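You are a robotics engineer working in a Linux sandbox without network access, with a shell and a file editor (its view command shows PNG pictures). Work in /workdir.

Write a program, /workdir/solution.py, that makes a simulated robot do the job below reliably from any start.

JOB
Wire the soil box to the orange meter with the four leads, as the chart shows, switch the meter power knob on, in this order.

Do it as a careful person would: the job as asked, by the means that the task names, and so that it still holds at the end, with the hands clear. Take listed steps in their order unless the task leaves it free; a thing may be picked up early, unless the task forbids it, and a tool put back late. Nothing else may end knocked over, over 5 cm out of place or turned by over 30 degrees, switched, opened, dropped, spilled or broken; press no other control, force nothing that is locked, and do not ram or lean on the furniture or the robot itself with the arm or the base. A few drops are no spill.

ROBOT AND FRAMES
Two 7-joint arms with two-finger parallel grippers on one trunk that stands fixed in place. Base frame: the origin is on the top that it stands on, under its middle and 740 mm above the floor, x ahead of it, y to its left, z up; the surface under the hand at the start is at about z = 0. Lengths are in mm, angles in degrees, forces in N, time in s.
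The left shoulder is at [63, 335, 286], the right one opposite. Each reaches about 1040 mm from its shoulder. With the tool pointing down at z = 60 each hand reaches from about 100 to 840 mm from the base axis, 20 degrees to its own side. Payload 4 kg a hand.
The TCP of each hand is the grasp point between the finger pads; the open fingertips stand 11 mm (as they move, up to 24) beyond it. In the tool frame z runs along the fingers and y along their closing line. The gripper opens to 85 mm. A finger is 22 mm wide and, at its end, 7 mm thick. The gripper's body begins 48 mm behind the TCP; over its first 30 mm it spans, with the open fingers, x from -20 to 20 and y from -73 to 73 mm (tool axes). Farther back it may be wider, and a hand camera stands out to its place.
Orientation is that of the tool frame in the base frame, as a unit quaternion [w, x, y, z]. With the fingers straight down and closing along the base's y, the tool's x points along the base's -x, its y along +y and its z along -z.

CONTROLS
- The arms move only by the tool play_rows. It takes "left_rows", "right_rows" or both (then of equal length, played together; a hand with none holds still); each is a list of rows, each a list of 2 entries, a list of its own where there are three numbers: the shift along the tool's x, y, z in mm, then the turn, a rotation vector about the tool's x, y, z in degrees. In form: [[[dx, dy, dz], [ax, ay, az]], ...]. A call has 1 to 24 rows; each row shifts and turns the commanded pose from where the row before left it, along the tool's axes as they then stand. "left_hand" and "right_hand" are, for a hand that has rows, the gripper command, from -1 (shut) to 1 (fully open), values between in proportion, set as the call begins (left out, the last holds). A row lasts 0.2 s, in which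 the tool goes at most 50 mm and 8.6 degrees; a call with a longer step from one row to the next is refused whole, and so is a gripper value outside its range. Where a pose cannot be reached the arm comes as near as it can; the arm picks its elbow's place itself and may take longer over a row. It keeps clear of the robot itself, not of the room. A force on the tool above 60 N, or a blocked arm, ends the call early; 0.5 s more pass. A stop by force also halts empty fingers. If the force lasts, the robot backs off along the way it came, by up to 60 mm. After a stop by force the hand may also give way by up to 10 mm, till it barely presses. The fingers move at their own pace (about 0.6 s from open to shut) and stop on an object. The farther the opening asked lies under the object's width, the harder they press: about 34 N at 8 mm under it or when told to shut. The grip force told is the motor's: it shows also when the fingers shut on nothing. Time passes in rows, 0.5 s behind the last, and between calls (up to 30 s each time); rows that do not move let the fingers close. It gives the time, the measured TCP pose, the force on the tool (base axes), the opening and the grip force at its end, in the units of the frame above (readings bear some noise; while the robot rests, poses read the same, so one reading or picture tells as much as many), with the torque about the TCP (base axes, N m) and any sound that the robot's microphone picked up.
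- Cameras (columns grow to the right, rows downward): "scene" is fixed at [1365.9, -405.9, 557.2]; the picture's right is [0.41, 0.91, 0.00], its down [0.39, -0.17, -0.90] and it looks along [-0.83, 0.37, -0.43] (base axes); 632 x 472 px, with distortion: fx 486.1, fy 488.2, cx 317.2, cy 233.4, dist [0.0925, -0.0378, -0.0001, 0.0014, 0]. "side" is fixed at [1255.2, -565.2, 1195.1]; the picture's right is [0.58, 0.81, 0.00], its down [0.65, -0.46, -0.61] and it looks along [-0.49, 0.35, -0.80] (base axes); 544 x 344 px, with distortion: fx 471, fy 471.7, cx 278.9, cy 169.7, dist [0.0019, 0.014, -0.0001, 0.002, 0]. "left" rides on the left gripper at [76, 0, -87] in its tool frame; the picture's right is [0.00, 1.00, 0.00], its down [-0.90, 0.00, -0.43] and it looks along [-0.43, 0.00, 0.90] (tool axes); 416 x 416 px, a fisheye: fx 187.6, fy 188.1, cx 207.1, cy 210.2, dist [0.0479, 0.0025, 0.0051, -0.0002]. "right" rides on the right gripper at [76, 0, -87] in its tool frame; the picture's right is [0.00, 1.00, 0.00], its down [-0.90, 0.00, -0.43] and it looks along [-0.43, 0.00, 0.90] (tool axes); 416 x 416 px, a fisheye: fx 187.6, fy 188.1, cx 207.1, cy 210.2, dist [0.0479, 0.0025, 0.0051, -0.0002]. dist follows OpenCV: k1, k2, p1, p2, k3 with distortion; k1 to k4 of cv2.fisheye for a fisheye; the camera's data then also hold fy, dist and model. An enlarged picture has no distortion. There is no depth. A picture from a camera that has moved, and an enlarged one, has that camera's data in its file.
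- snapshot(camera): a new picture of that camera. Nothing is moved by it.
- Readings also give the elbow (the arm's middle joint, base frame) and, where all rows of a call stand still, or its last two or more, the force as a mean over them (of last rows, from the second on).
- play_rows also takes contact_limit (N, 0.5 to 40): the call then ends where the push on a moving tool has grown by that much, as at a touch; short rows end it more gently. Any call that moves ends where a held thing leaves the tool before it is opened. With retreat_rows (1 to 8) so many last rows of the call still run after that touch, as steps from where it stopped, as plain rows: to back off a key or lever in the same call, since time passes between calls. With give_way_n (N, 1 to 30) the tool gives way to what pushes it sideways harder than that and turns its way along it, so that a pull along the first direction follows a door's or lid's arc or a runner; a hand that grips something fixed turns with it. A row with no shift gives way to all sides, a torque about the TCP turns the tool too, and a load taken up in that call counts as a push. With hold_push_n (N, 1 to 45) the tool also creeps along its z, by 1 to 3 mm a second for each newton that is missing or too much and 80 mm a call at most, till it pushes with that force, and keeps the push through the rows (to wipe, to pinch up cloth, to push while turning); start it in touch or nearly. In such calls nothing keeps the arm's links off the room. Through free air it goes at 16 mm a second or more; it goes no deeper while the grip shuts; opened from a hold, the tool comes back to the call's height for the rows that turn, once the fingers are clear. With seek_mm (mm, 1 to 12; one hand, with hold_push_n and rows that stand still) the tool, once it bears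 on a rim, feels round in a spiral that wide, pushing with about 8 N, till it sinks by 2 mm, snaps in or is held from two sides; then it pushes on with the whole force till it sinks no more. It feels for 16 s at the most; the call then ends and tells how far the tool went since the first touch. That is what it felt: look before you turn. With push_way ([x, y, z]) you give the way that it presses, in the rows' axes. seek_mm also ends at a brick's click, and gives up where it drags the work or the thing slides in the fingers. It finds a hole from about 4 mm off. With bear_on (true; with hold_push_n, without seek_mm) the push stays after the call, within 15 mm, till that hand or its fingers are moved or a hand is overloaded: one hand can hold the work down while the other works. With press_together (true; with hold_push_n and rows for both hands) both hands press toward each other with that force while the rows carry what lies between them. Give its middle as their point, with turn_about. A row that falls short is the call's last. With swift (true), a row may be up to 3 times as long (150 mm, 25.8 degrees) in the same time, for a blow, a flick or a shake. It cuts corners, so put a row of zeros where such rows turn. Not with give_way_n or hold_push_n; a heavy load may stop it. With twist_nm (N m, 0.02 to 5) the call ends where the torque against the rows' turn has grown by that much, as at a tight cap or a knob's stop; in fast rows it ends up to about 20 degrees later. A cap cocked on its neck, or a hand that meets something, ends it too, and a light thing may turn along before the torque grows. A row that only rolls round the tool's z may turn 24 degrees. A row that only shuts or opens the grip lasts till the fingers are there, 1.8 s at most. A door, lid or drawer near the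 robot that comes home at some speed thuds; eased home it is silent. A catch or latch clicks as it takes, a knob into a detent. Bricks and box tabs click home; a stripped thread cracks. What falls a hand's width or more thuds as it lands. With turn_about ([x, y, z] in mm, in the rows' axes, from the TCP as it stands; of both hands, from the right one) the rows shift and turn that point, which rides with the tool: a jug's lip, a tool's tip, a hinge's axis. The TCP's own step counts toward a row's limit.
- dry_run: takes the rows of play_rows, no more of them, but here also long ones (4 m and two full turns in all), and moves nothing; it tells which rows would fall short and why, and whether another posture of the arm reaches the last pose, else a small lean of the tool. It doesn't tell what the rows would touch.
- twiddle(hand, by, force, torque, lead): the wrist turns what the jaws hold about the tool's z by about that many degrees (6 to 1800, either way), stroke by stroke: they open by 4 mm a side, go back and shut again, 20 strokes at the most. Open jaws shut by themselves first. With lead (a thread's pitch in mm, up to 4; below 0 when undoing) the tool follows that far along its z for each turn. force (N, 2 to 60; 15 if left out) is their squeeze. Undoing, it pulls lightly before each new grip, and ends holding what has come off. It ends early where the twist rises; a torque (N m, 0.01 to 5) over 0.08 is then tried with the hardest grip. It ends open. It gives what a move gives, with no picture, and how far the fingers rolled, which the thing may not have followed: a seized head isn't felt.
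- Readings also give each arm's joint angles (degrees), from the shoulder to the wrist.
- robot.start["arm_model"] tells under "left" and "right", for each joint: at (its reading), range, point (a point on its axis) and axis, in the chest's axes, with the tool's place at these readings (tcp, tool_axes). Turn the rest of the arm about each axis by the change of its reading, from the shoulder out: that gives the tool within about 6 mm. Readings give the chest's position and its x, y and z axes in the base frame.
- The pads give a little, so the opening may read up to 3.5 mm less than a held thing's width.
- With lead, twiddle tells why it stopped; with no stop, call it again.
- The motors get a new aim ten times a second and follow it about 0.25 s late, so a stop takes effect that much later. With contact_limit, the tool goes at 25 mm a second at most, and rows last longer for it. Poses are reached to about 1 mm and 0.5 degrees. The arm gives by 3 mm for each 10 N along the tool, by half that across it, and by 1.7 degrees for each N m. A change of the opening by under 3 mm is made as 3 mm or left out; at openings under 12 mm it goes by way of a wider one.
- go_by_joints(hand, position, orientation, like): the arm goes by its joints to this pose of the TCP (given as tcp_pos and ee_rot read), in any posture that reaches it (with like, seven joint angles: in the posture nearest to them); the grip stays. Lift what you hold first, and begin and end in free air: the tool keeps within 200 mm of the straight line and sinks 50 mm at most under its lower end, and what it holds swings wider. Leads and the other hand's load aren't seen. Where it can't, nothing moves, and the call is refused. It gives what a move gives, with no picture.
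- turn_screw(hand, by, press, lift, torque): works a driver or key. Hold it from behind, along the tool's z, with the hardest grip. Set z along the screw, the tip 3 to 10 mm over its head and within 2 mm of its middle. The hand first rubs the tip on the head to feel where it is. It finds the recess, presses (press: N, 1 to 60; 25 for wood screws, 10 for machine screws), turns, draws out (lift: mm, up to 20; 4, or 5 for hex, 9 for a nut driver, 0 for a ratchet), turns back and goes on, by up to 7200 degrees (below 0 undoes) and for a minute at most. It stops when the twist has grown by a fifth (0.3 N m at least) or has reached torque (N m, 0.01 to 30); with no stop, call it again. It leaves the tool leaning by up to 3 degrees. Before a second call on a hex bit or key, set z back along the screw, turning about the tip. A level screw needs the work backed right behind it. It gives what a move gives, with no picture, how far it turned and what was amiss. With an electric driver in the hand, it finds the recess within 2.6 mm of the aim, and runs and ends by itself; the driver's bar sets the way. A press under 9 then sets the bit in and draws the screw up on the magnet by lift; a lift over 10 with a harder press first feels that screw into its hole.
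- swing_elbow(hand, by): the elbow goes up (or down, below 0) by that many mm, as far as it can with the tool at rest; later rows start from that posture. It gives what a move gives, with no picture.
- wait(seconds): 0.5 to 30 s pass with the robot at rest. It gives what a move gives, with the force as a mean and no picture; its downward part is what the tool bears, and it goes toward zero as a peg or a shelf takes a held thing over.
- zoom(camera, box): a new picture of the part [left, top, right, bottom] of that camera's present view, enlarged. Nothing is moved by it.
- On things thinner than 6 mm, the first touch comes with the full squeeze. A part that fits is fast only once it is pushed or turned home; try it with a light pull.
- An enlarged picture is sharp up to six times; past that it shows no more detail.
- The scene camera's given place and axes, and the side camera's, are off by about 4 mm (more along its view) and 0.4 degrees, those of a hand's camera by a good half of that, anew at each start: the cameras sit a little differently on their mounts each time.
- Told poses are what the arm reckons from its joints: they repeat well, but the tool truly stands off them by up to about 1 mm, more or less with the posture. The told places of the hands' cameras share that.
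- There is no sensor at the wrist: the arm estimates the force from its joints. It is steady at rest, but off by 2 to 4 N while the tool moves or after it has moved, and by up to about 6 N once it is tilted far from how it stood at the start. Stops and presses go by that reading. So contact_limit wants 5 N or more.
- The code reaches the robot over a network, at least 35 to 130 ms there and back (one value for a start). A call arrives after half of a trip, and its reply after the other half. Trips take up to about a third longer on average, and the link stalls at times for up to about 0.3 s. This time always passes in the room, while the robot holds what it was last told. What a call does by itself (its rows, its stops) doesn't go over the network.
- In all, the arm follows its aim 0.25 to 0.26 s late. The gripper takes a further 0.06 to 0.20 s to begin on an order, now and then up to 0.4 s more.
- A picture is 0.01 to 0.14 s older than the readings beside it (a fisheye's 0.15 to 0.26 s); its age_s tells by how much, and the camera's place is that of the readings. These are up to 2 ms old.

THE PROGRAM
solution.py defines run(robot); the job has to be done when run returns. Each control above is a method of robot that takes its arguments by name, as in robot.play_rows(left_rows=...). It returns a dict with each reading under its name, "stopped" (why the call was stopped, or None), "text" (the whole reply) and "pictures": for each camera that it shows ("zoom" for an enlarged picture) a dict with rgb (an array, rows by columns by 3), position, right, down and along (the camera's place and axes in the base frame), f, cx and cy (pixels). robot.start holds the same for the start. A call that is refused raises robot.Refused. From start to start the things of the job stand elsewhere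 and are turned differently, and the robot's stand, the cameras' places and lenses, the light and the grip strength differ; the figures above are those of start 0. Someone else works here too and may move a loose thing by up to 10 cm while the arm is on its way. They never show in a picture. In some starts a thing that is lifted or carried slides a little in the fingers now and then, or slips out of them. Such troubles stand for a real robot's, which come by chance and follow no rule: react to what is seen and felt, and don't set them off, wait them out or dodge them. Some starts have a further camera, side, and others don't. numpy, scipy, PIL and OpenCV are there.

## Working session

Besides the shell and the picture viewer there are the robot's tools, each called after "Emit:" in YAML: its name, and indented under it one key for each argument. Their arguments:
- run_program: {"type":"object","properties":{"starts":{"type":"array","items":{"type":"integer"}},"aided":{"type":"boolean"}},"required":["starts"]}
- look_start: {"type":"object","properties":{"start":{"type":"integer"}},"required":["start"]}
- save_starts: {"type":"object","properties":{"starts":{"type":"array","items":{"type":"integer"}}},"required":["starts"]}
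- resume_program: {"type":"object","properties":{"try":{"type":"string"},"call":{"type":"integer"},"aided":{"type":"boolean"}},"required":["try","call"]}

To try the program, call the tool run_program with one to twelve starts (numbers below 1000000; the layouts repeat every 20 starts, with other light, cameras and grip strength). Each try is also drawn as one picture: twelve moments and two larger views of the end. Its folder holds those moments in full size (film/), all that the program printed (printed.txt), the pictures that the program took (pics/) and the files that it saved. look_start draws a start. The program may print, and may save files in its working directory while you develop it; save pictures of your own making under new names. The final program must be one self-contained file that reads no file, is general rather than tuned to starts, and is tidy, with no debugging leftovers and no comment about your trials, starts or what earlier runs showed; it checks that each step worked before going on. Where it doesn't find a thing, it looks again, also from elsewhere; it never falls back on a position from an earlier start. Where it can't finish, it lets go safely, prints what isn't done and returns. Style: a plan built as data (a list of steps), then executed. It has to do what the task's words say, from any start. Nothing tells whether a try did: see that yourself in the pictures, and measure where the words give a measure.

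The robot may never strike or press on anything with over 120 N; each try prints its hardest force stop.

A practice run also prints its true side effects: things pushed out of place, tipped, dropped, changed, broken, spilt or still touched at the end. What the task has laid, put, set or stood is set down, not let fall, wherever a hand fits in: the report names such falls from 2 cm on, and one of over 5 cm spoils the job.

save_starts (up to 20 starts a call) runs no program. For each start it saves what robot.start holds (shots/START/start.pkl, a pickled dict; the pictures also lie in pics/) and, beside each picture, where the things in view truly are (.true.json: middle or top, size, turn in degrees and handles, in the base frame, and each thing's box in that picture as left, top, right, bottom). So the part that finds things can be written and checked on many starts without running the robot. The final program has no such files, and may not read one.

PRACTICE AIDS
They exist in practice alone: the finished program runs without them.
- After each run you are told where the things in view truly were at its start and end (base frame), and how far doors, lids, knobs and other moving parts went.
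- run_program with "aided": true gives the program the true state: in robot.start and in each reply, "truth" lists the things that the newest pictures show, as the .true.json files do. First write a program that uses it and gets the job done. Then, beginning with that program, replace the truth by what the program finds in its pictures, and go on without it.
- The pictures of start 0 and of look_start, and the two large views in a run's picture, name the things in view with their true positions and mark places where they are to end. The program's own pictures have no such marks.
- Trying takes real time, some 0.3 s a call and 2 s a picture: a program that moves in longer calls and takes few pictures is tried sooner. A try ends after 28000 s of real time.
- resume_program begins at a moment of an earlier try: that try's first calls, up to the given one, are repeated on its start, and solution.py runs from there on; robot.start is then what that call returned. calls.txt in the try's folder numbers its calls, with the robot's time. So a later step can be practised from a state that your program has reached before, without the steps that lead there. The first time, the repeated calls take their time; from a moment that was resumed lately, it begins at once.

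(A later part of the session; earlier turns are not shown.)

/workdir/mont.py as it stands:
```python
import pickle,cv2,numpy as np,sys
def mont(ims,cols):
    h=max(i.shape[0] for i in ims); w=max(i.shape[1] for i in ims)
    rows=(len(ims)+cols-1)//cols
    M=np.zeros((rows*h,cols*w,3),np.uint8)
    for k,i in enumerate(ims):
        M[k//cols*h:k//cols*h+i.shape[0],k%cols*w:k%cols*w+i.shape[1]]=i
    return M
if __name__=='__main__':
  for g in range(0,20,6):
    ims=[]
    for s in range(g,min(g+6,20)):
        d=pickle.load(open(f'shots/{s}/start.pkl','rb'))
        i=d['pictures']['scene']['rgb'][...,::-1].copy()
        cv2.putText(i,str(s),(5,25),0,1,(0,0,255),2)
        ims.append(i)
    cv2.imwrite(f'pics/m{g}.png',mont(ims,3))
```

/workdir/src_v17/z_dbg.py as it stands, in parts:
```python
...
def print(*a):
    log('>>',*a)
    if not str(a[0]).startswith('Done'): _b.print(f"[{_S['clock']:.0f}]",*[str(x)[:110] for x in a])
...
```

```bash
cd /workdir && sed -n 1,330p src/c_job.py
```

```text
# ---------------------------------------------------------------- robot

def wrist_yaw(yaw):
    """The nearest yaw that the right wrist can take."""
    return float(np.clip(wrap(yaw, np.mean(YAW_RANGE)), *YAW_RANGE))


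class Arm:
    """One arm, with the pose that it has been told to hold."""

    def __init__(self, robot, side):
        self.robot, self.side, self.reading = robot, side, robot.start
        self.place, self.axes = self.measured()
        self.shoulder = np.add(robot.start["chest position"], robot.start["arm_model"][side]["point"][1])

    def read(self, name):
        return np.array(self.reading[f"{self.side}_{name}"], float)

    def measured(self):
        return self.read("tcp_pos"), Rotation.from_quat(np.roll(self.read("ee_rot"), -1)).as_matrix()

    def spare_reach(self, place, axes):
        """How much farther the arm could stretch with the tool at this pose."""
        return ARM_LENGTH - np.linalg.norm(place - WRIST_TO_TCP * axes[:, 2] - self.shoulder)

    def row(self, shift, turn=(0.0, 0.0, 0.0)):
        """The row for a shift in the base frame and a turn in the tool's, noted as played."""
        row = [(self.axes.T @ shift).tolist(), list(turn)]
        self.place = self.place + shift
        self.axes = self.axes @ Rotation.from_rotvec(turn, degrees=True).as_matrix()
        return row

    def still(self, count=1):
        return [self.row(np.zeros(3))] * count

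    def play(self, rows, opening=None, **options):
        """Gives whether the call was stopped; only a call that feels for something may be."""
        hand = {} if opening is None else {f"{self.side}_hand": min(1.0, 2 * opening / 85 - 1)}
        self.reading = self.robot.play_rows(**{f"{self.side}_rows": rows}, **hand, **options)
        stopped = self.reading["stopped"]
        if stopped:
            self.place, self.axes = self.measured()
        if stopped and (not options or "left the tool" in stopped):
            raise Trouble(stopped)
        return bool(stopped)

    def move(self, place, axes=None, step=30.0, settle=False, **options):
        """Go straight to a pose; gives whether a touch ended the move."""
        axes = self.axes if axes is None else axes
        shift = np.asarray(place, float) - self.place
        turn = Rotation.from_matrix(self.axes.T @ axes).as_rotvec(degrees=True)
        count = int(np.ceil(max(1, np.linalg.norm(shift) / step, np.linalg.norm(turn) / 8)))
        rows = [self.row(shift / count, (turn / count).tolist()) for _ in range(count)] + self.still(2 * settle)
        return any(self.play(rows[i:i + 24], **options) for i in range(0, len(rows), 24))

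    def reach(self, place, axes=None, within=2.5, **options):
        """Go to a pose in free air, and check that the tool got there."""
        axes = self.axes if axes is None else axes
        for _ in range(3):
            self.move(place, axes, settle=True, **options)
            at, stands = self.measured()
            miss = np.linalg.norm(at - place)
            lean = np.degrees(Rotation.from_matrix(axes.T @ stands).magnitude())
            if miss < within and lean < 1.2:
                return
            self.place, self.axes = at, stands
        if miss > 6 or lean > 4:
            raise Trouble(f"the {self.side} hand doesn't get to {np.round(place)}")

    def swing(self, place, yaw, pitch=0.0, roll=0.0, **options):
        """Like reach, but a wide turn goes the way round that the wrist allows."""
        forward = -self.axes[:, 0]
        now = wrap(np.degrees(np.arctan2(forward[1], forward[0])), np.mean(YAW_RANGE))
        if abs(yaw - now) > 150:
            self.move((self.place + place) / 2, tool_axes((yaw + now) / 2), **options)
        self.reach(place, tool_axes(yaw, pitch, roll), **options)

    def rise(self, z, **options):
        self.move([*self.place[:2], max(z, self.place[2])], **options)

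    def grip(self, opening):
        self.play(self.still(), opening=opening)
        return float(self.read("width"))


class Camera:
    """The camera on the right hand."""

    def __init__(self, robot, arm):
        self.robot, self.arm, self.lens = robot, arm, robot.start["pictures"]["right"]
        self.mount, self.white = np.zeros(6), colour_cast(self.lens)
        place, axes = arm.measured()
        self.in_tool = View(self.lens).moved(axes.T, place)

    def whole(self):
        return View(self.robot.snapshot(camera="right")["pictures"]["right"], self.mount, self.white)

    def close_up(self, points):
        """An enlarged picture that shows these points."""
        place, axes = self.arm.measured()
        pixels = self.in_tool.pixels((points - place) @ axes)
        size = self.lens["rgb"].shape[0]
        low = np.clip(np.floor(pixels.min(axis=0)), 0, size - 40)
        high = np.clip(np.ceil(pixels.max(axis=0)), low + 40, size)
        reply = self.robot.zoom(camera="right", box=[int(edge) for edge in (*low, *high)])
        return View(reply["pictures"]["zoom"], self.mount, self.white)

    def look_down(self, eye, yaw, points, **options):
        """Bring the camera to eye, with the fingers down, and show these points."""
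        self.arm.swing(eye - tool_axes(yaw) @ self.in_tool.eye, yaw, within=5, **options)
        return self.close_up(points)


def clearance(tips, axes, eye, points):
    """Between points and a hand with its fingertips at tips and its camera at eye (tool frame)."""
    x, y, z = ((points - tips) @ axes + [0, 0, FINGERTIP]).T
    hand = np.max([np.abs(x) - np.interp(z, HAND_Z, HAND_X), np.abs(y) - np.interp(z, HAND_Z, HAND_Y),
                   z - FINGERTIP], axis=0)
    camera = np.max([np.abs(x - eye[0]) - 22, np.abs(y) - 25, z - eye[2] - 18], axis=0)
    return np.minimum(hand, camera).min()


# ---------------------------------------------------------------- the job

class Job:
    def __init__(self, robot):
        self.robot = robot
        self.right, self.left = Arm(robot, "right"), Arm(robot, "left")
        self.left_rest = self.left.measured()
        self.camera = Camera(robot, self.right)
        self.meter = Instrument("meter", 50.0, (220.0, 132.0, 87.0))
        self.box = Instrument("soil box", 70.0, (270.0, 80.0, 70.0))
        self.instruments = (self.meter, self.box)
        self.taken_from = None      # where the plug in the hand lay
        self.backing = None         # the instrument that the left hand stands behind
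        self.grasps = 0             # tried since the last one that held
        self.snapped = False        # whether the plug at hand has been heard to go home

    # ---- looking

    def get_ready(self):
        place, yaw, _ = BENCH_VIEWS[1]
        arm, axes = self.right, tool_axes(yaw)
        orientation = np.roll(Rotation.from_matrix(axes).as_quat(), 1).tolist()
        arm.reading = self.robot.go_by_joints(hand="right", position=list(place), orientation=orientation,
                                              like=ELBOW_INWARD)
        arm.place, arm.axes = arm.measured()
        arm.reach(place, axes, within=5, opening=85)

    def study_chart(self):
        for place, yaw, pitch in CHART_VIEWS:
            self.right.swing(place, yaw, pitch, within=5)
            rows = read_chart(self.camera.close_up(corners([550, 150, 150], [270, 50, 90])))
            if rows:
                self.meter.wiring, self.box.wiring = rows
                return
        raise Trouble("the chart can't be read")

    def survey(self, colours=(), first=0):
        """Find both instruments; gives the loose plugs of these colours, the innermost first."""
        wanted, loose = list(self.instruments), {colour: [] for colour in colours}
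        for place, yaw, pitch in BENCH_VIEWS[first:] + BENCH_VIEWS[:first]:
            self.right.swing(place, yaw, pitch, within=5, opening=85)
            views = [self.camera.close_up(corners([place[0] + side, -235, 20], [120, 85, 0]))
                     for side in (-100, 100)]
            wanted = [instrument for instrument in wanted if not self.locate(instrument, views)]
            if wanted:
                continue
            for colour, plugs in loose.items():
                for plug in self.loose_plugs(colour, views):
                    if all(np.linalg.norm(plug.place - other.place) > 11 for other in plugs):
                        plugs.append(plug)
                plugs.sort(key=lambda plug: -plug.place[1])
            if all(len(loose[colour]) >= sum(colour not in i.seated for i in self.instruments) for colour in colours):
                break
        if wanted:
            raise Trouble(f"the {wanted[0].name} isn't found")
        return loose

    def locate(self, instrument, views):
        for search in (False, True):
            if search:
                rough = spot_instrument([self.camera.whole(), *views], instrument, WORK_LOW, WORK_HIGH)
                if rough is None:
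                    return False
                instrument.place, instrument.yaw = rough
            if instrument.place is not None:
                view = self.camera.close_up(corners(instrument.place, [1.5 * instrument.spacing + 35, 35, 15]))
                if measure_instrument(view, instrument):
                    return True
        return False

    def loose_plugs(self, colour, views):
        """The plugs of a colour that lie about, or hang in a socket without being home."""
        def best_fit(guess, yaw_doubt):
            return max((fit_plug([view], colour, guess, (5, 5, 0.01, yaw_doubt, 0.01)) for view in views),
                       key=lambda fit: fit[1])

        seated, plugs = [], []
        for instrument in self.instruments:
            home = instrument.home(colour)
            if colour in instrument.seated:
                seated.append(home)
                continue
            plug, match = best_fit(Plug(home.place - 6 * home.axis, home.yaw), 3)
            if match > GOOD_MATCH and np.linalg.norm(plug.place - home.place) < 15:
                plugs.append(plug)
        taken = [Plug(plug.place - back * plug.axis, plug.yaw) for plug in seated + plugs for back in (0, 30)]
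        for guess in spot_plugs(views, colour, WORK_LOW, WORK_HIGH, taken):
            plug, match = best_fit(guess, 10)
            if match > GOOD_MATCH - 0.08 and all(outside_plug(views[0].eye, plug.place[None], other) > 3
                                                 for other in taken + plugs):
                plugs.append(plug)
        return plugs

    def calibrate(self):
        """Find how the camera sits on its mount, from the plugs as seen from three sides."""
        plugs = [(colour, plug) for colour, found in self.survey(HUES).items() for plug in found]
        if len(plugs) < 3:
            raise Trouble("the leads aren't found")
        middle = np.mean([plug.place for _, plug in plugs], axis=0)
        sightings = [[] for _ in plugs]
        for yaw, ahead in ((180, 0), (90, 0), (0, 0), (0, 100)):
            self.right.swing(middle + ahead * heading(yaw) + 140 * UP, yaw, within=5)
            view = self.camera.close_up(corners(middle, [135, 100, 0]))
            for group, (colour, guess) in zip(sightings, plugs):
                plug, match = fit_plug([view], colour, guess, (5, 5, 0.01, 10, 0.01))
                if match > 0.8:
                    group.append((view, plug.place))
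        self.camera.mount = fit_mount([group for group in sightings if len(group) > 2])

    # ---- taking a plug

    def measure_plug(self, colour, candidates):
        """The first candidate that a close look from two sides bears out, and those pictures."""
        seated = [i.home(colour).place for i in self.instruments if colour in i.seated]
        for rough in candidates:
            yaw = wrist_yaw(rough.yaw)
            above = rough.place + 215 * UP
            above[0] -= max(0.0, 50 - self.right.spare_reach(above - tool_axes(yaw) @ self.camera.in_tool.eye,
                                                             tool_axes(yaw)))
            views = [self.camera.look_down(above + side * heading(yaw + 90), yaw,
                                           corners(rough.place, [60, 60, 0]), opening=PLUG_OPENING)
                     for side in (-40, 40)]
            guesses = [Plug(rough.place + shift * rough.axis, rough.yaw + turn)
                       for shift in (-12, 0, 12) for turn in (0, 180)]
            plug, match = max((fit_plug(views, colour, guess, (5, 5, 5, 10, 8)) for guess in guesses),
                              key=lambda fit: fit[1])
            if match > GOOD_MATCH and all(np.linalg.norm(plug.place - place) > 15 for place in seated):
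                return Plug(plug.place, plug.yaw, plug.pitch if abs(plug.pitch) > 9 else 0.0), views
        raise Trouble(f"no loose {colour} plug is found")

    def clear_lean(self, plug, ahead):
        """The least roll that keeps the hand in reach and off the instruments, at the plug and ahead of it."""
        points = np.concatenate([instrument.surface() for instrument in self.instruments]
                                + [corners(self.knob_place(), [14, 14, KNOB_TOP_Z - KNOB_BASE_Z])])

        def room(roll):
            axes = tool_axes(wrist_yaw(plug.yaw), GRIP_PITCH + plug.pitch, roll)
            tips = plug.place - GRIP_BEHIND * plug.axis + (FINGERTIP - GRIP_DEPTH) * axes[:, 2]
            spots = [tips + shift * heading(plug.yaw) for shift in {0, ahead}]
            return min(min(clearance(spot, axes, self.camera.in_tool.eye, points),
                           self.right.spare_reach(spot - 70 * axes[:, 2], axes)) for spot in spots)
        roll = min(range(-18, 19), key=lambda roll: abs(roll) + 10 * max(0.0, 1 - room(roll)))
        return roll if room(roll) > -2 else None

    def landing(self, plug, cables):
        """How far ahead of the grip, with what opening and roll the fingers come down clear of cables."""
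        along, across = cables

        def cost(option):
            ahead, opening = option
            under = (np.abs(along + GRIP_BEHIND - ahead) < HAND_X[-1] + 2) & (across > opening / 2 - 2)
            return np.sum(under & (across < opening / 2 + 8)) + 0.2 * abs(ahead)
        options = [(ahead, PLUG_OPENING) for ahead in range(-45, 46, 3)] + [(45, 0.0)]
        if self.grasps % 3 == 2:    # the shortest way has failed twice
            options = [option for option in options if abs(option[0]) > 30]
        for ahead, opening in sorted(options, key=cost):
            roll = self.clear_lean(plug, ahead)
            if roll is not None:
                return ahead, opening, roll
        raise Trouble("there is no room for the hand at the plug")

    def take(self, colour, plug, views):
        """Pick a plug up; gives how it sits in the hand.

        The fingers feel for the floor that it lies on. Where a cable crosses it, they come
        down beside that and sweep it away.
        """
        arm = self.right
        if plug.place[2] < LYING_Z + 7:
            plug.place[2] = LYING_Z
        along, across = cables = cables_around(views, plug)
        ahead, opening, roll = self.landing(plug, cables)
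        self.grasps += 1
        angles = wrist_yaw(plug.yaw), GRIP_PITCH + plug.pitch, roll
        wide = PLUG_OPENING + 28 * abs(np.sin(np.radians(angles[0] - plug.yaw)))
        down, forward = tool_axes(*angles)[:, 2], heading(plug.yaw)
        grip = plug.place - GRIP_BEHIND * plug.axis - GRIP_DEPTH * down

        arm.swing(grip + ahead * forward - 70 * down, *angles, opening=opening and wide)
        arm.reach(grip + ahead * forward - 18 * down, within=1.0)
        if ahead:
            if arm.move(grip + ahead * forward + 4 * down, step=3, contact_limit=TOUCH):
                arm.move(arm.place + 1.5 * UP)
            arm.grip(wide)
            arm.move(grip + (arm.place - grip) @ down * down, step=6)
        if arm.move(grip + 9 * down, step=3, contact_limit=TOUCH):
            arm.move(arm.place + 0.6 * UP)
        width = arm.grip(0)
        place, axes = self.taken_from = arm.measured()
        held = Plug(tool_axes(0, GRIP_PITCH) @ axes.T @ (plug.place - place), 0.0)
        if held.place[2] < -FINGERTIP or not 10.5 < width < 13.5:
            raise Trouble(f"the fingers don't get round the {colour} plug")
        if plug.place[2] == LYING_Z:
            held.place[2] = -GRIP_DEPTH - HAND_Y[-1] * abs(np.sin(np.radians(roll)))

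        over_pin = along[(along > max(ahead - GRIP_BEHIND, BODY_END)) & (along < PIN_TIP + 4) & (across < 10)]
        if len(over_pin) > 10:      # draw it out from under the cable
            arm.move(arm.place + 2 * UP - (PIN_TIP + 6 - over_pin.min()) * forward, step=8)
        arm.move(arm.place - 50 * down, step=15, settle=True)
        held, _ = self.look_at_hand(colour, held)
        self.grasps = 0
        return held

    def look_at_hand(self, colour, held):
        """How the plug sits now, in the frame of a hand that holds it level along x; and the picture."""
        place, axes = self.right.measured()
        level = tool_axes(0, GRIP_PITCH) @ axes.T
```

```bash
cd /workdir && sed -n 330,700p src/c_job.py
```

```text
        level = tool_axes(0, GRIP_PITCH) @ axes.T
        view = self.camera.close_up(place + corners(held.place + [14, 0, 0], [42, 14, 0]) @ level)
        turned, match = fit_plug([view.moved(level, place)], colour, held, (3, 2, 0.01, 0.01, 6))
        if abs(turned.pitch - held.pitch) > 9:
            held = turned
        else:
            held, match = fit_plug([view.moved(level, place)], colour, held, (3, 2, 0.01, 0.01, 0.01))
        if self.right.read("width") < 8 or match < 0.5:
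            raise Trouble(f"the {colour} plug isn't in the hand")
        if abs(held.pitch) > 20 or not -6 < held.place[0] < 14:
            raise Trouble(f"the {colour} plug sits badly in the hand")
        return held, view

    # ---- plugging it in

    def aim(self, held, socket, instrument, gap):
        """The pose with which the held pin stands gap before a socket."""
        roll = -np.clip((socket[0] - 660) / 8, 0, 25)       # far out the wrist has to lean inward
        axes = tool_axes(instrument.yaw + 90, GRIP_PITCH - held.pitch, roll)
        tip = tool_axes(0, GRIP_PITCH).T @ (held.place + PIN_TIP * held.axis)
        return socket - gap * instrument.inward - axes @ tip, axes

    def depth(self, held, socket, instrument):
        """How far the held pin is in the socket."""
        place, axes = self.right.measured()
        tip = place + axes @ tool_axes(0, GRIP_PITCH).T @ (held.place + PIN_TIP * held.axis)
        return (tip - socket) @ instrument.inward

    def line_up(self, colour, held, socket, instrument, gap):
        """Stand before the socket and see both it and the plug afresh."""
        self.right.reach(*self.aim(held, socket, instrument, gap), step=15, within=1.5)
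        held, view = self.look_at_hand(colour, held)
        ring, crisp = centre_ring([view], socket, instrument.yaw, 7.0)
        if crisp < CRISP_RING:
            raise Trouble(f"the {colour} socket of the {instrument.name} isn't where it was seen")
        return held, on_level(view.eye, ring, SOCKET_Z)

    def back_up(self, instrument, socket):
        """Set the shut left fingers against the instrument's back, in line with the socket."""
        arm, inward, depth = self.left, instrument.inward, instrument.size[1]
        axes = tool_axes(instrument.yaw + 90, np.interp(depth, [80, 130], [-22, -14]),
                         -np.clip((socket[0] - 580) / 7, 0, 36))
        touching = socket + (depth + HAND_X[-1]) * inward - FINGERTIP * axes[:, 2]
        arm.reach(touching + 25 * inward + 120 * UP, axes, within=5, opening=0)
        self.backing = instrument
        arm.reach(touching + 14 * inward)
        if not arm.move(touching - 20 * inward, step=4, contact_limit=TOUCH):
            raise Trouble(f"the left hand doesn't find the back of the {instrument.name}")

    def stand_off(self):
        if self.backing:
            inward, self.backing = self.backing.inward, None
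            self.left.move(self.left.measured()[0] + 15 * inward)
            self.left.move(self.left.place + 20 * inward + 120 * UP)

    def squeeze(self, inward, right, left):
        """Both hands step toward each other, listening for the snap; gives whether they could."""
        reading = self.robot.play_rows(right_rows=[self.right.row(right * inward)],
                                       left_rows=[self.left.row(-left * inward)])
        self.snapped |= "snap" in reading["text"]
        for arm in (self.right, self.left):
            arm.reading = reading
            if reading["stopped"]:
                arm.place, arm.axes = arm.measured()
        return not reading["stopped"]

    def push(self, held, socket, instrument, hardest):
        """Close both hands in till the plug snaps, bears that hard or slides, and ease off.

        Gives how deep the pin got. Only a pin that has entered is pushed hard.
        """
        arm, inward = self.right, instrument.inward
        for _ in range(24):
            free = self.squeeze(inward, 2.5, 1.8)
            force, depth = -arm.read("ft_force") @ inward, self.depth(held, socket, instrument)
            limit = hardest if depth > ENTERED else min(hardest, ENTERING_PUSH)
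            if self.snapped or not free or force > limit or depth > held.place[0] + PIN_TIP - FINGER_EDGE:
                break
        leads = [(arm.place - arm.measured()[0]) @ inward, (self.left.measured()[0] - self.left.place) @ inward]
        for _ in range(2):
            self.squeeze(inward, *(-np.clip(leads, 0, 60) / 2))
        return depth

    def feel_front(self, held, socket, instrument):
        """Touch the front beside the socket, which tells how far along the camera's line of sight the plug is."""
        beside = socket + RING_OUTER * heading(instrument.yaw)
        self.right.reach(*self.aim(held, beside, instrument, 6), within=1.0)
        miss = self.push(held, socket, instrument, FEELING_PUSH)
        self.right.move(self.right.place - 5 * instrument.inward)
        if abs(miss) > 10:
            raise Trouble(f"the pin doesn't touch the {instrument.name} where it should")
        sight = held.place - tool_axes(0, GRIP_PITCH) @ self.camera.in_tool.eye
        return Plug(held.place - miss * sight / sight[0], held.yaw, held.pitch)

    def shove(self, socket, instrument):
        """Let go of a plug that is partly in, and push it home by the rear of its body."""
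        arm, ahead = self.right, Plug(np.array([FINGER_EDGE - BODY_END, 0.0, -GRIP_DEPTH]), 0.0)
        place, axes = arm.measured()
        socket = socket + (place - socket) @ axes[:, 1] * axes[:, 1]
        arm.grip(PLUG_OPENING)
        arm.reach(*self.aim(ahead, socket, instrument, -1), step=8, within=1.0)
        arm.grip(SLEEVE_OPENING)
        self.push(ahead, socket, instrument, HARDEST_PUSH)

    def finish(self, colour, socket, instrument):
        """See a plug that has entered home, and take the hands off."""
        arm, self.taken_from = self.right, None
        if not self.snapped:
            self.shove(socket, instrument)
        if not self.snapped:
            raise Trouble(f"the {colour} plug doesn't snap into the {instrument.name}")
        instrument.seated.add(colour)
        arm.grip(PLUG_OPENING + 4)
        arm.move(arm.place - 75 * arm.axes[:, 2])
        self.stand_off()

    def plug_in(self, colour, held, instrument):
        arm, socket = self.right, instrument.socket(colour)
        place, axes = self.aim(held, socket, instrument, 55)
        arm.move(place + 25 * UP, axes, step=25)
        held, socket = self.line_up(colour, held, socket, instrument, 16)
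        self.back_up(instrument, socket)
        held, socket = self.line_up(colour, held, socket, instrument, 9)
        held = self.feel_front(held, socket, instrument)
        for aside, up in AIMS:
            held, socket = self.line_up(colour, held, socket, instrument, 5)
            arm.reach(*self.aim(held, socket + aside * heading(instrument.yaw) + up * UP, instrument, 2), within=0.7)
            if self.push(held, socket, instrument, HARDEST_PUSH) > ENTERED:
                self.finish(colour, socket, instrument)
                return
            arm.move(arm.place - 6 * instrument.inward)
        raise Trouble(f"the {colour} plug doesn't enter the {instrument.name}")

    def push_in(self, colour, plug, instrument):
        """Take hold of a plug that hangs in its socket, and push it home."""
        arm, held = self.right, Plug(np.array([GRIP_BEHIND + 2, 0.0, 4 - GRIP_DEPTH]), 0.0)
        socket = np.array([*plug.place[:2], SOCKET_Z]) + (PIN_TIP - 2 * ENTERED) * instrument.inward
        place, axes = self.aim(held, socket, instrument, -2 * ENTERED)
        arm.reach(place - 70 * axes[:, 2], axes, opening=PLUG_OPENING)
        arm.move(place - 20 * axes[:, 2])
        if arm.move(place, step=4, contact_limit=TOUCH):
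            raise Trouble(f"the fingers don't get round the {colour} plug")
        self.back_up(instrument, socket)
        arm.grip(0)
        self.push(held, socket, instrument, HARDEST_PUSH)
        self.finish(colour, socket, instrument)

    def let_go(self):
        """Lay a held plug down where it came from, and take both hands out of the way."""
        arm, spot, self.taken_from = self.right, self.taken_from, None
        with suppress(Trouble):     # the plug may leave the fingers on the way
            if spot is not None and arm.grip(0) > 8 and np.linalg.norm(arm.place - spot[0]) > 5:
                arm.move(arm.place + 25 * arm.axes[:, 0], step=10)
                arm.rise(spot[0][2] + 50)
                arm.move(spot[0] - 50 * spot[1][:, 2], spot[1], step=20)
                arm.move(spot[0], step=5, contact_limit=TOUCH)
        arm.grip(max(PLUG_OPENING + 4, float(arm.read("width"))))
        arm.move(arm.place - max(0.0, 150 - arm.place[2]) * arm.axes[:, 2])
        self.stand_off()

    def connect(self, colour, instrument):
        for attempt in range(TRIES):
            try:
                plugs = self.survey([colour], first=attempt % len(BENCH_VIEWS))[colour]
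                if attempt > 2:
                    plugs.reverse()
                plug, views = self.measure_plug(colour, plugs)
                self.snapped = False
                if np.linalg.norm(plug.place - instrument.home(colour).place) < 15:
                    self.push_in(colour, plug, instrument)
                else:
                    self.plug_in(colour, self.take(colour, plug, views), instrument)
                return
            except Trouble as trouble:
                print(f"Trying again: {trouble}")
                self.let_go()
        raise Trouble(f"the {colour} lead isn't in the {instrument.name}")

    def check_wiring(self):
        for _ in range(3):
            self.survey()
            out = [(colour, i) for i in self.instruments for colour in HUES if colour not in i.seated]
            if not out:
                return
            for colour, instrument in out:
                self.connect(colour, instrument)
        raise Trouble("the plugs don't stay in")

    # ---- the knob

    def knob_place(self):
        meter = self.meter
        return (meter.place + KNOB_PLACE[0] * heading(meter.yaw) + KNOB_PLACE[1] * meter.inward
                + (KNOB_BASE_Z - SOCKET_Z) * UP)

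    def find_knob(self):
        meter, guess = self.meter, self.knob_place()
        for height in (190, 230):
            view = self.camera.look_down(guess + height * UP, meter.yaw + 90, corners(guess, [35, 35, 0]), opening=30)
            knob = measure_knob(view, guess)
            if knob:
                return knob
        raise Trouble("the knob isn't found")

    def switch_on(self):
        arm = self.right
        self.left.reach(*self.left_rest, within=5)
        for attempt in range(4):
            top, pointer = self.find_knob()
            pointer = wrap(pointer, self.meter.yaw + 90)
            to_go = pointer - self.meter.yaw - KNOB_ON
            if to_go < 8:
                return
            if attempt == 3:
                break
            arm.swing(top + (FINGERTIP + 15) * UP, pointer, within=1.2)
            if not arm.move(top + (FINGERTIP - 10) * UP, step=4, contact_limit=TOUCH) and 7 < arm.grip(0) < 15:
                arm.move(arm.place, tool_axes(pointer - to_go - 2), twist_nm=1.0 + 0.4 * attempt)
            arm.grip(26)
            arm.rise(top[2] + 70)
        raise Trouble("the knob doesn't turn to ON")

    def withdraw(self):
        place, yaw, pitch = BENCH_VIEWS[0]
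        self.right.swing(np.add(place, 60 * UP), yaw, pitch, within=5)


def make_plan(job):
    """The steps, as (what it does, how)."""
    named = {instrument.name: instrument for instrument in job.instruments}
    return [("get ready", job.get_ready),
            ("read the chart", job.study_chart),
            ("calibrate the hand camera", job.calibrate),
            *[(f"plug the {colour} lead into the {name}", partial(job.connect, colour, named[name]))
              for colour, name in ORDER],
            ("check the wiring", job.check_wiring),
            ("switch the meter on", job.switch_on),
            ("take the hands away", job.withdraw)]


def run(robot):
    job = Job(robot)
    plan = make_plan(job)
    for number, (name, step) in enumerate(plan):
        try:
            step()
        except (Trouble, robot.Refused) as trouble:
            print(f"Stopped: {trouble}")
            print("Not done: " + "; ".join(name for name, _ in plan[number:]))
            with suppress(Trouble, robot.Refused):
                job.let_go()
            return
        print(f"Done: {name}")
```

```bash
cd /workdir && ls runs | tail -20; ls runs/018_start9 runs/018_start9/film; cat runs/018_start9/printed.txt | tail -30; cat src/z_dbg.py src/z_str.py src/z_res.py; cat L.sh pv.py
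```

```text
014_start46
014_start47
015_start32
016_start32
017_start54
017_start57
017_start58
017_start60
017_start61
017_start62
017_start63
017_start67
017_start72
017_start75
018_start0
018_start13
018_start16
018_start3
018_start5
018_start9
runs/018_start9:
calls.txt
film
film.png
log.txt
pics
pics.pkl
printed.txt
solution.py

runs/018_start9/film:
00_0s.png
01_25s.png
02_45s.png
03_63s.png
04_83s.png
05_101s.png
06_121s.png
07_143s.png
08_170s.png
09_200s.png
10_237s.png
11_270s.png
[61] Trying again: DROP red meter 1.0
[72] Trying again: there is no room for the hand at the plug
[83] Trying again: there is no room for the hand at the plug
[208] Trying again: there is no room for the hand at the plug
[220] Trying again: there is no room for the hand at the plug
[231] Trying again: there is no room for the hand at the plug
[243] Trying again: there is no room for the hand at the plug
[254] Trying again: there is no room for the hand at the plug
[266] Trying again: there is no room for the hand at the plug
[268] Stopped: the red lead isn't in the soil box
[268] Not done: plug the red lead into the soil box; plug the blue lead into the soil box; plug the green lead into 
end 269.8 real 443

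# ======== DEBUG
import pickle as _pk, traceback as _tb, builtins as _b, time as _t
np.set_printoptions(precision=1,suppress=True,linewidth=200)
_LOG=open('log.txt','w'); _S=dict(n=0,clock=0,truth=None,calls=0); _PICS=[]
def log(*a): _LOG.write(f"[{_S['clock']:.0f}s c{_S['calls']} p{_S['n']}] "+' '.join(f'{x:.2f}' if isinstance(x,(float,np.floating)) else str(x) for x in a)+'\n'); _LOG.flush()
def print(*a):
    log('>>',*a)
    if not str(a[0]).startswith('Done'): _b.print(f"[{_S['clock']:.0f}]",*[str(x)[:110] for x in a])
Plug.__repr__=lambda p:f'P{p.place} y{p.yaw:.1f} p{p.pitch:.1f}'
Instrument.__repr__=lambda i:i.name
class _R:
    def __init__(s,r): s.r=r; s.start=r.start; s.Refused=r.Refused
    def __getattr__(s,n):
        def f(**k):
            r=getattr(s.r,n)(**k); _S['calls']+=1; _S['clock']=r.get('clock',_S['clock'])
            if r.get('pictures'):
                for pic in r['pictures'].values():
                    _S['n']+=1; _PICS.append(({**pic,'rgb':cv2.imencode('.png',pic['rgb'])[1]},r.get('truth')))
                _S['truth']=r.get('truth')
            heard=[l[:90] for l in r['text'].split('\n') if l.startswith('heard') or 'short' in l or 'went since' in l]
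            if r.get('stopped') or heard: log('   !',(r.get('stopped') or '')[:70],heard)
            return r
        return f
def _truth(name,place):
    T=[t for t in (_S['truth'] or []) if t['name']==name]
    if not T: return ''
    t=min(T,key=lambda t:np.linalg.norm(np.array(t['centre'])-place)); return f"TRUE {t['centre']} y{t['yaw']+90} t{t['tilt']}"
def _wrap(owner,name,fmt):
    f=owner[name] if isinstance(owner,dict) else getattr(owner,name)
    def g(*a,**k):
        r=f(*a,**k)
        try:
            m=fmt(r,*a,**k)
            if m is not None: log(name,*m)
        except Exception as e: log(name,'fmt error',e)
        return r
    if isinstance(owner,dict): owner[name]=g
    else: setattr(owner,name,g)
_G=globals()
_wrap(_G,'fit_plug',lambda r,v,c,g,d:_S.update(match=r[1]) or (d[3]==.3 and _S.setdefault('all',[]).append(f'm{r[1]:.2f}')) or None)
_wrap(_G,'centre_ring',lambda r,*a:_S.update(crisp=r[1]) or (a[3]==5 and _S.setdefault('all',[]).append(f'r{r[1]:.2f}')) or None)
_wrap(_G,'fit_mount',lambda r,s:(np.round(r,2).tolist(),len(s)))
_wrap(_G,'spot_instrument',lambda r,v,i,*a:(i,r and r[0],r and r[1]))
_wrap(_G,'measure_instrument',lambda r,v,i:(i,i.place[:2],i.yaw,r,len(i.seated),_S.pop('all',[])))
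_wrap(_G,'measure_knob',lambda r,*a:(r,))
_wrap(Job,'survey',lambda r,j,*a,**k:(r,))
_wrap(Job,'measure_plug',lambda r,j,c,g:(c,r[0],_truth(c+' plug',r[0].place)))
_wrap(Job,'landing',lambda r,j,p,c:(r,int((c[1]>8).sum())))
_wrap(Job,'look_at_hand',lambda r,j,c,h:(r[0],_S['match'],j.right.read('width')))
_wrap(Job,'line_up',lambda r,j,c,h,s,i,g:(r[1]-s,_S['crisp'],_truth(c+' plug',s)))
_wrap(Job,'back_up',lambda r,j,i,s:((j.left.measured()[0]+24*j.left.axes[:,2]-s),))
def _pitch(j,i):
    a=j.right.measured()[1]; return np.degrees(np.arcsin(a[:,2]@i.inward))
_wrap(Job,'depth',lambda r,j,h,s,i:_S.setdefault('d',[]).append(f"{r:.1f}/{-j.right.read('ft_force')@i.inward:.0f}") or _S.update(pitch=_pitch(j,i),f=j.right.read('ft_force')))
_wrap(Job,'shove',lambda r,j,s,i:(j.snapped,))
_wrap(Arm,'grip',lambda r,a,o:(o,r,a.read('gripper_force'),a.measured()[0]) if o in(0,SLEEVE_OPENING) else None)
_wrap(Job,'push',lambda r,j,h,s,i,f:(f,j.snapped,' '.join(_S.pop('d',[])[-14:]),'pitch',_S['pitch'],_S['f']))
_run=run
def run(robot):
    t0=_t.time()
    try: _run(_R(robot))
    except Exception: _b.print(_tb.format_exc()[-900:]); log(_tb.format_exc())
    _b.print('end',_S['clock'],'real',round(_t.time()-t0))
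    _pk.dump(_PICS,open('pics.pkl','wb'))

_pi=Job.plug_in
def _drop(self,colour,held,instrument):
    rng=_S.setdefault('rng',np.random.default_rng(int(self.camera.lens['rgb'].sum())))
    key=(colour,instrument.name); seen=_S.setdefault('seen',set())
    if key not in seen and rng.random()<.5:
        arm=self.right; place,axes=self.aim(held,instrument.socket(colour),instrument,55)
        frac=min(1,rng.uniform(0.05,1.3))
        turn=Rotation.from_matrix(arm.axes.T@axes).as_rotvec()
        arm.move(arm.place+frac*(place+25*UP-arm.place),arm.axes@Rotation.from_rotvec(frac*turn).as_matrix(),step=25)
        if frac==1: arm.move(*self.aim(held,instrument.socket(colour),instrument,16),step=15)
        arm.grip(22); arm.grip(0); seen.add(key)
        raise Trouble(f'DROP {colour} {instrument.name} {frac:.1f}')
    seen.add(key)
    return _pi(self,colour,held,instrument)
Job.plug_in=_drop

def _resume(robot):
    import pickle; robot.start={'chest position':[0,0,286],'arm_model':{k:{'point':[0,[62,y,0]]} for k,y in (('left',335),('right',-335))},**robot.start,'pictures':robot.snapshot(camera='right')['pictures']}
    job=Job(robot); job.camera.mount=np.array([1.28, -0.61, -0.89, 0.07, -0.05, -0.12])
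    job.meter.wiring=dict(red=0,yellow=2,green=3,blue=1); job.box.wiring=dict(red=0,yellow=1,green=2,blue=3)
    job.meter.place,job.meter.yaw=np.array([409.9,-131.5,40]),.11
    job.box.place,job.box.yaw=np.array([707.7,-128.3,40]),.03
    job.meter.seated={'red','green'}; job.box.seated={'red','yellow','blue'}
    job.right.place,job.right.axes=job.right.measured()
    held,_=job.look_at_hand('blue',Plug(np.array([4.8,-.6,-19.4]),0.))
    pu=job.push; n=[0]
    def push(h,s,i,f):
        n[0]+=1
        return pu(h,s,i,min(f,14) if n[0] in (2,3,4) else f)
    job.push=push
    try: job.plug_in('blue',held,job.meter)
    except Trouble as t:
        print(t); job.let_go(); job.connect('blue',job.meter)
    job.survey()
_run=_resume
#!/bin/bash
echo == $1; awk -v a=$2 -v b=$3 '{t=substr($1,2)+0; if(t>=a&&t<=b)print}' runs/$1/log.txt | grep -v "force on the tool changed" | sed 's/stopped in row//; s/measure_instrument/MI/; s/the right tool went since the first touch//; s/(right hand): it sank and bears again, or is held fro/sank/; s/  */ /g; s/\[ /[/g' | grep -Ev "${4:-NOTHING}" | cut -c1-200
import pickle,sys,cv2,numpy as np
from mont import mont
# pv.py cols scale run:idx,idx ...
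ims=[]
for a in sys.argv[3:]:
    d,ix=a.split(':'); P=pickle.load(open(f'runs/{d}/pics.pkl','rb'))
    for i in ix.split(','):
        im=cv2.imdecode(P[int(i)-1][0]['rgb'],1)[...,::-1]; sc=float(sys.argv[2]); im=cv2.resize(im,None,fx=sc,fy=sc,interpolation=cv2.INTER_AREA)
        cv2.putText(im,d[4:].replace('start','')+':'+i,(3,14),0,.5,(255,0,255),1); ims.append(im)
cv2.imwrite('/tmp/a.png',mont(ims,int(sys.argv[1])))
```

View /workdir/runs/018_start9/film.png

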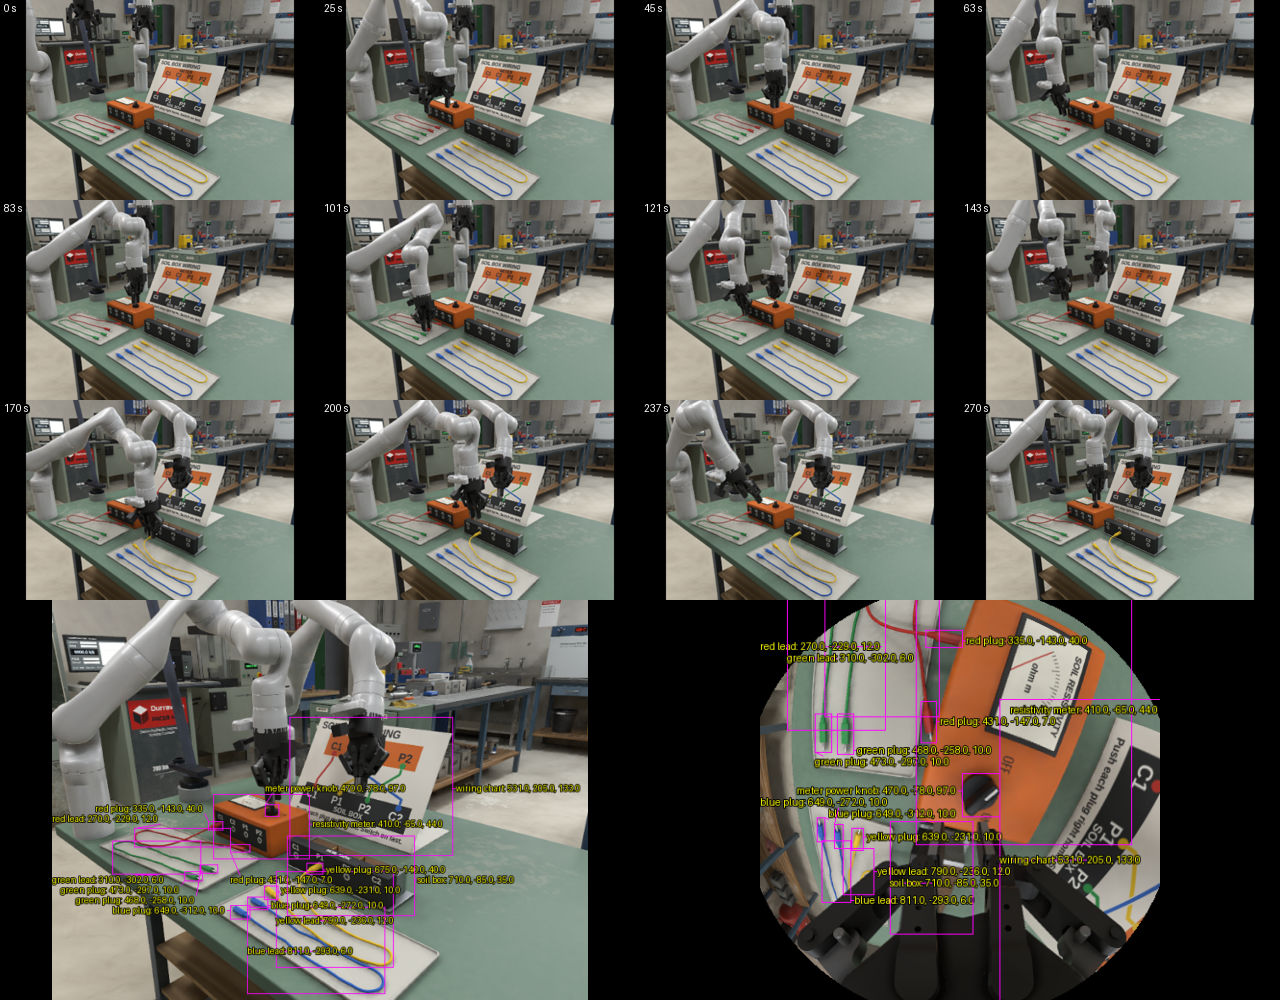

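```bash
cd /workdir && ./L.sh 018_start9 50 100 " MI |Done" | head -50; ./L.sh 018_start3 50 220 " MI |Done|line_up|push|back_up" | head -80
```

```text
== 018_start9
[52s c33 p17] grip 0 12.00 30.7 [452.6 -180.7 30.7]
[54s c35 p18] look_at_hand P[4. 0.8 -21.5] y0.0 p-0.0 0.84 12.0
[61s c39 p18] grip 0 0.00 25.3 [337. -178. 61.1]
[61s c39 p18] >> Trying again: DROP red meter 1.0
[62s c40 p18] grip 0 0.00 25.3 [337. -178. 61.1]
[66s c47 p22] survey {'red': [P[427.5 -149.9 9.5] y14.4 p-0.0, P[438.8 -219.9 9.5] y8.8 p-0.0]}
[72s c51 p24] measure_plug red P[426.5 -148.2 6.9] y20.0 p0.0 TRUE [428.0, -148.0, 7.0] y20.0 t84
[72s c51 p24] >> Trying again: there is no room for the hand at the plug
[78s c58 p28] survey {'red': [P[428. -150.1 9.5] y13.2 p-0.0, P[438.2 -220.2 9.5] y8.8 p0.0]}
[83s c62 p30] measure_plug red P[426.8 -148.1 6.6] y19.9 p0.0 TRUE [428.0, -148.0, 7.0] y20.0 t84
[83s c62 p30] >> Trying again: there is no room for the hand at the plug
[89s c69 p34] survey {'red': [P[428. -150. 9.5] y13.9 p-0.0, P[438.4 -220.2 9.5] y8.7 p-0.0]}
[95s c73 p36] measure_plug red P[438.5 -219.9 9.8] y8.7 p0.0 TRUE [440.0, -220.0, 10.0] y9.0 t90
[95s c73 p36] landing (0, 20.0, 0) 0
== 018_start3
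[54s c34 p17] grip 0 12.10 42.3 [460.9 -177.9 32.2]
[56s c36 p18] look_at_hand P[3.6 -1.1 -22.1] y0.0 p-0.0 0.85 12.1
[60s c39 p18] grip 0 0.00 34.8 [371. -207. 84.8]
[60s c39 p18] >> Trying again: DROP red meter 0.7
[61s c40 p18] grip 0 0.00 34.7 [371. -207. 84.8]
[69s c50 p24] survey {'red': [P[446.9 -208.7 9.5] y-34.4 p-0.0, P[369.3 -215.7 9.5] y185.6 p0.0]}
[75s c54 p26] measure_plug red P[445.4 -210.2 21.1] y157.0 p36.2 TRUE [448.0, -214.0, 10.0] y2.0 t90
[75s c54 p26] landing (-21, 20.0, 0) 364
[91s c63 p26] grip 0 0.00 33.1 [462.9 -217.4 40.6]
[91s c63 p26] >> Trying again: the fingers don't get round the red plug
[92s c64 p26] grip 0 0.00 32.4 [463. -217.5 40.7]
[103s c77 p34] survey {'red': [P[443.6 -204.5 9.5] y28.2 p-0.0]}
[108s c81 p36] measure_plug red P[442.8 -204.3 22. ] y209.7 p39.7 TRUE [445.0, -199.0, 10.0] y5.0 t90
[108s c81 p36] >> Trying again: there is no room for the hand at the plug
[121s c94 p44] survey {'red': [P[444.1 -205.5 9.5] y24.8 p0.0]}
[126s c98 p46] measure_plug red P[443.1 -204.3 21.2] y210.5 p39.2 TRUE [445.0, -199.0, 10.0] y5.0 t90
[126s c98 p46] >> Trying again: there is no room for the hand at the plug
[138s c111 p54] survey {'red': [P[446.9 -206.3 9.5] y-41.6 p0.0]}
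[144s c115 p56] measure_plug red P[445.3 -207.9 19.7] y152.9 p34.7 TRUE [448.0, -213.0, 10.0] y3.0 t90
[144s c115 p56] landing (-18, 20.0, 0) 338
[160s c124 p56] grip 0 0.00 33.4 [462.1 -216.7 38. ]
[160s c124 p56] >> Trying again: the fingers don't get round the red plug
[161s c125 p56] grip 0 0.00 32.7 [462.1 -216.7 38. ]
[172s c138 p64] survey {'red': [P[441.6 -204.8 9.5] y33.2 p-0.0]}
[177s c142 p66] measure_plug red P[443.4 -205.2 11.8] y42.4 p0.0 TRUE [444.0, -198.0, 10.0] y3.0 t90
[177s c142 p66] landing (33, 20.0, 0) 497
[192s c153 p66] grip 0 11.60 36.7 [440. -207.5 29.5]
[194s c155 p67] >> Trying again: the red plug sits badly in the hand
[195s c156 p67] grip 0 11.60 37.4 [435.8 -210.7 79.2]
[204s c162 p67] >> Stopped: the red lead isn't in the meter
[204s c162 p67] >> Not done: plug the red lead into the meter; plug the yellow lead into the soil box; plug the red lead into the soil box; plug the blue lead into the soil box; plug the green lead in
```

```bash
cd /workdir && python3 pv.py 3 0.8 018_start3:25,26,35,36,65,66 && python3 -c "
import cv2;print(cv2.imread('/tmp/a.png').shape)"
```

```text
(666, 999, 3)
```

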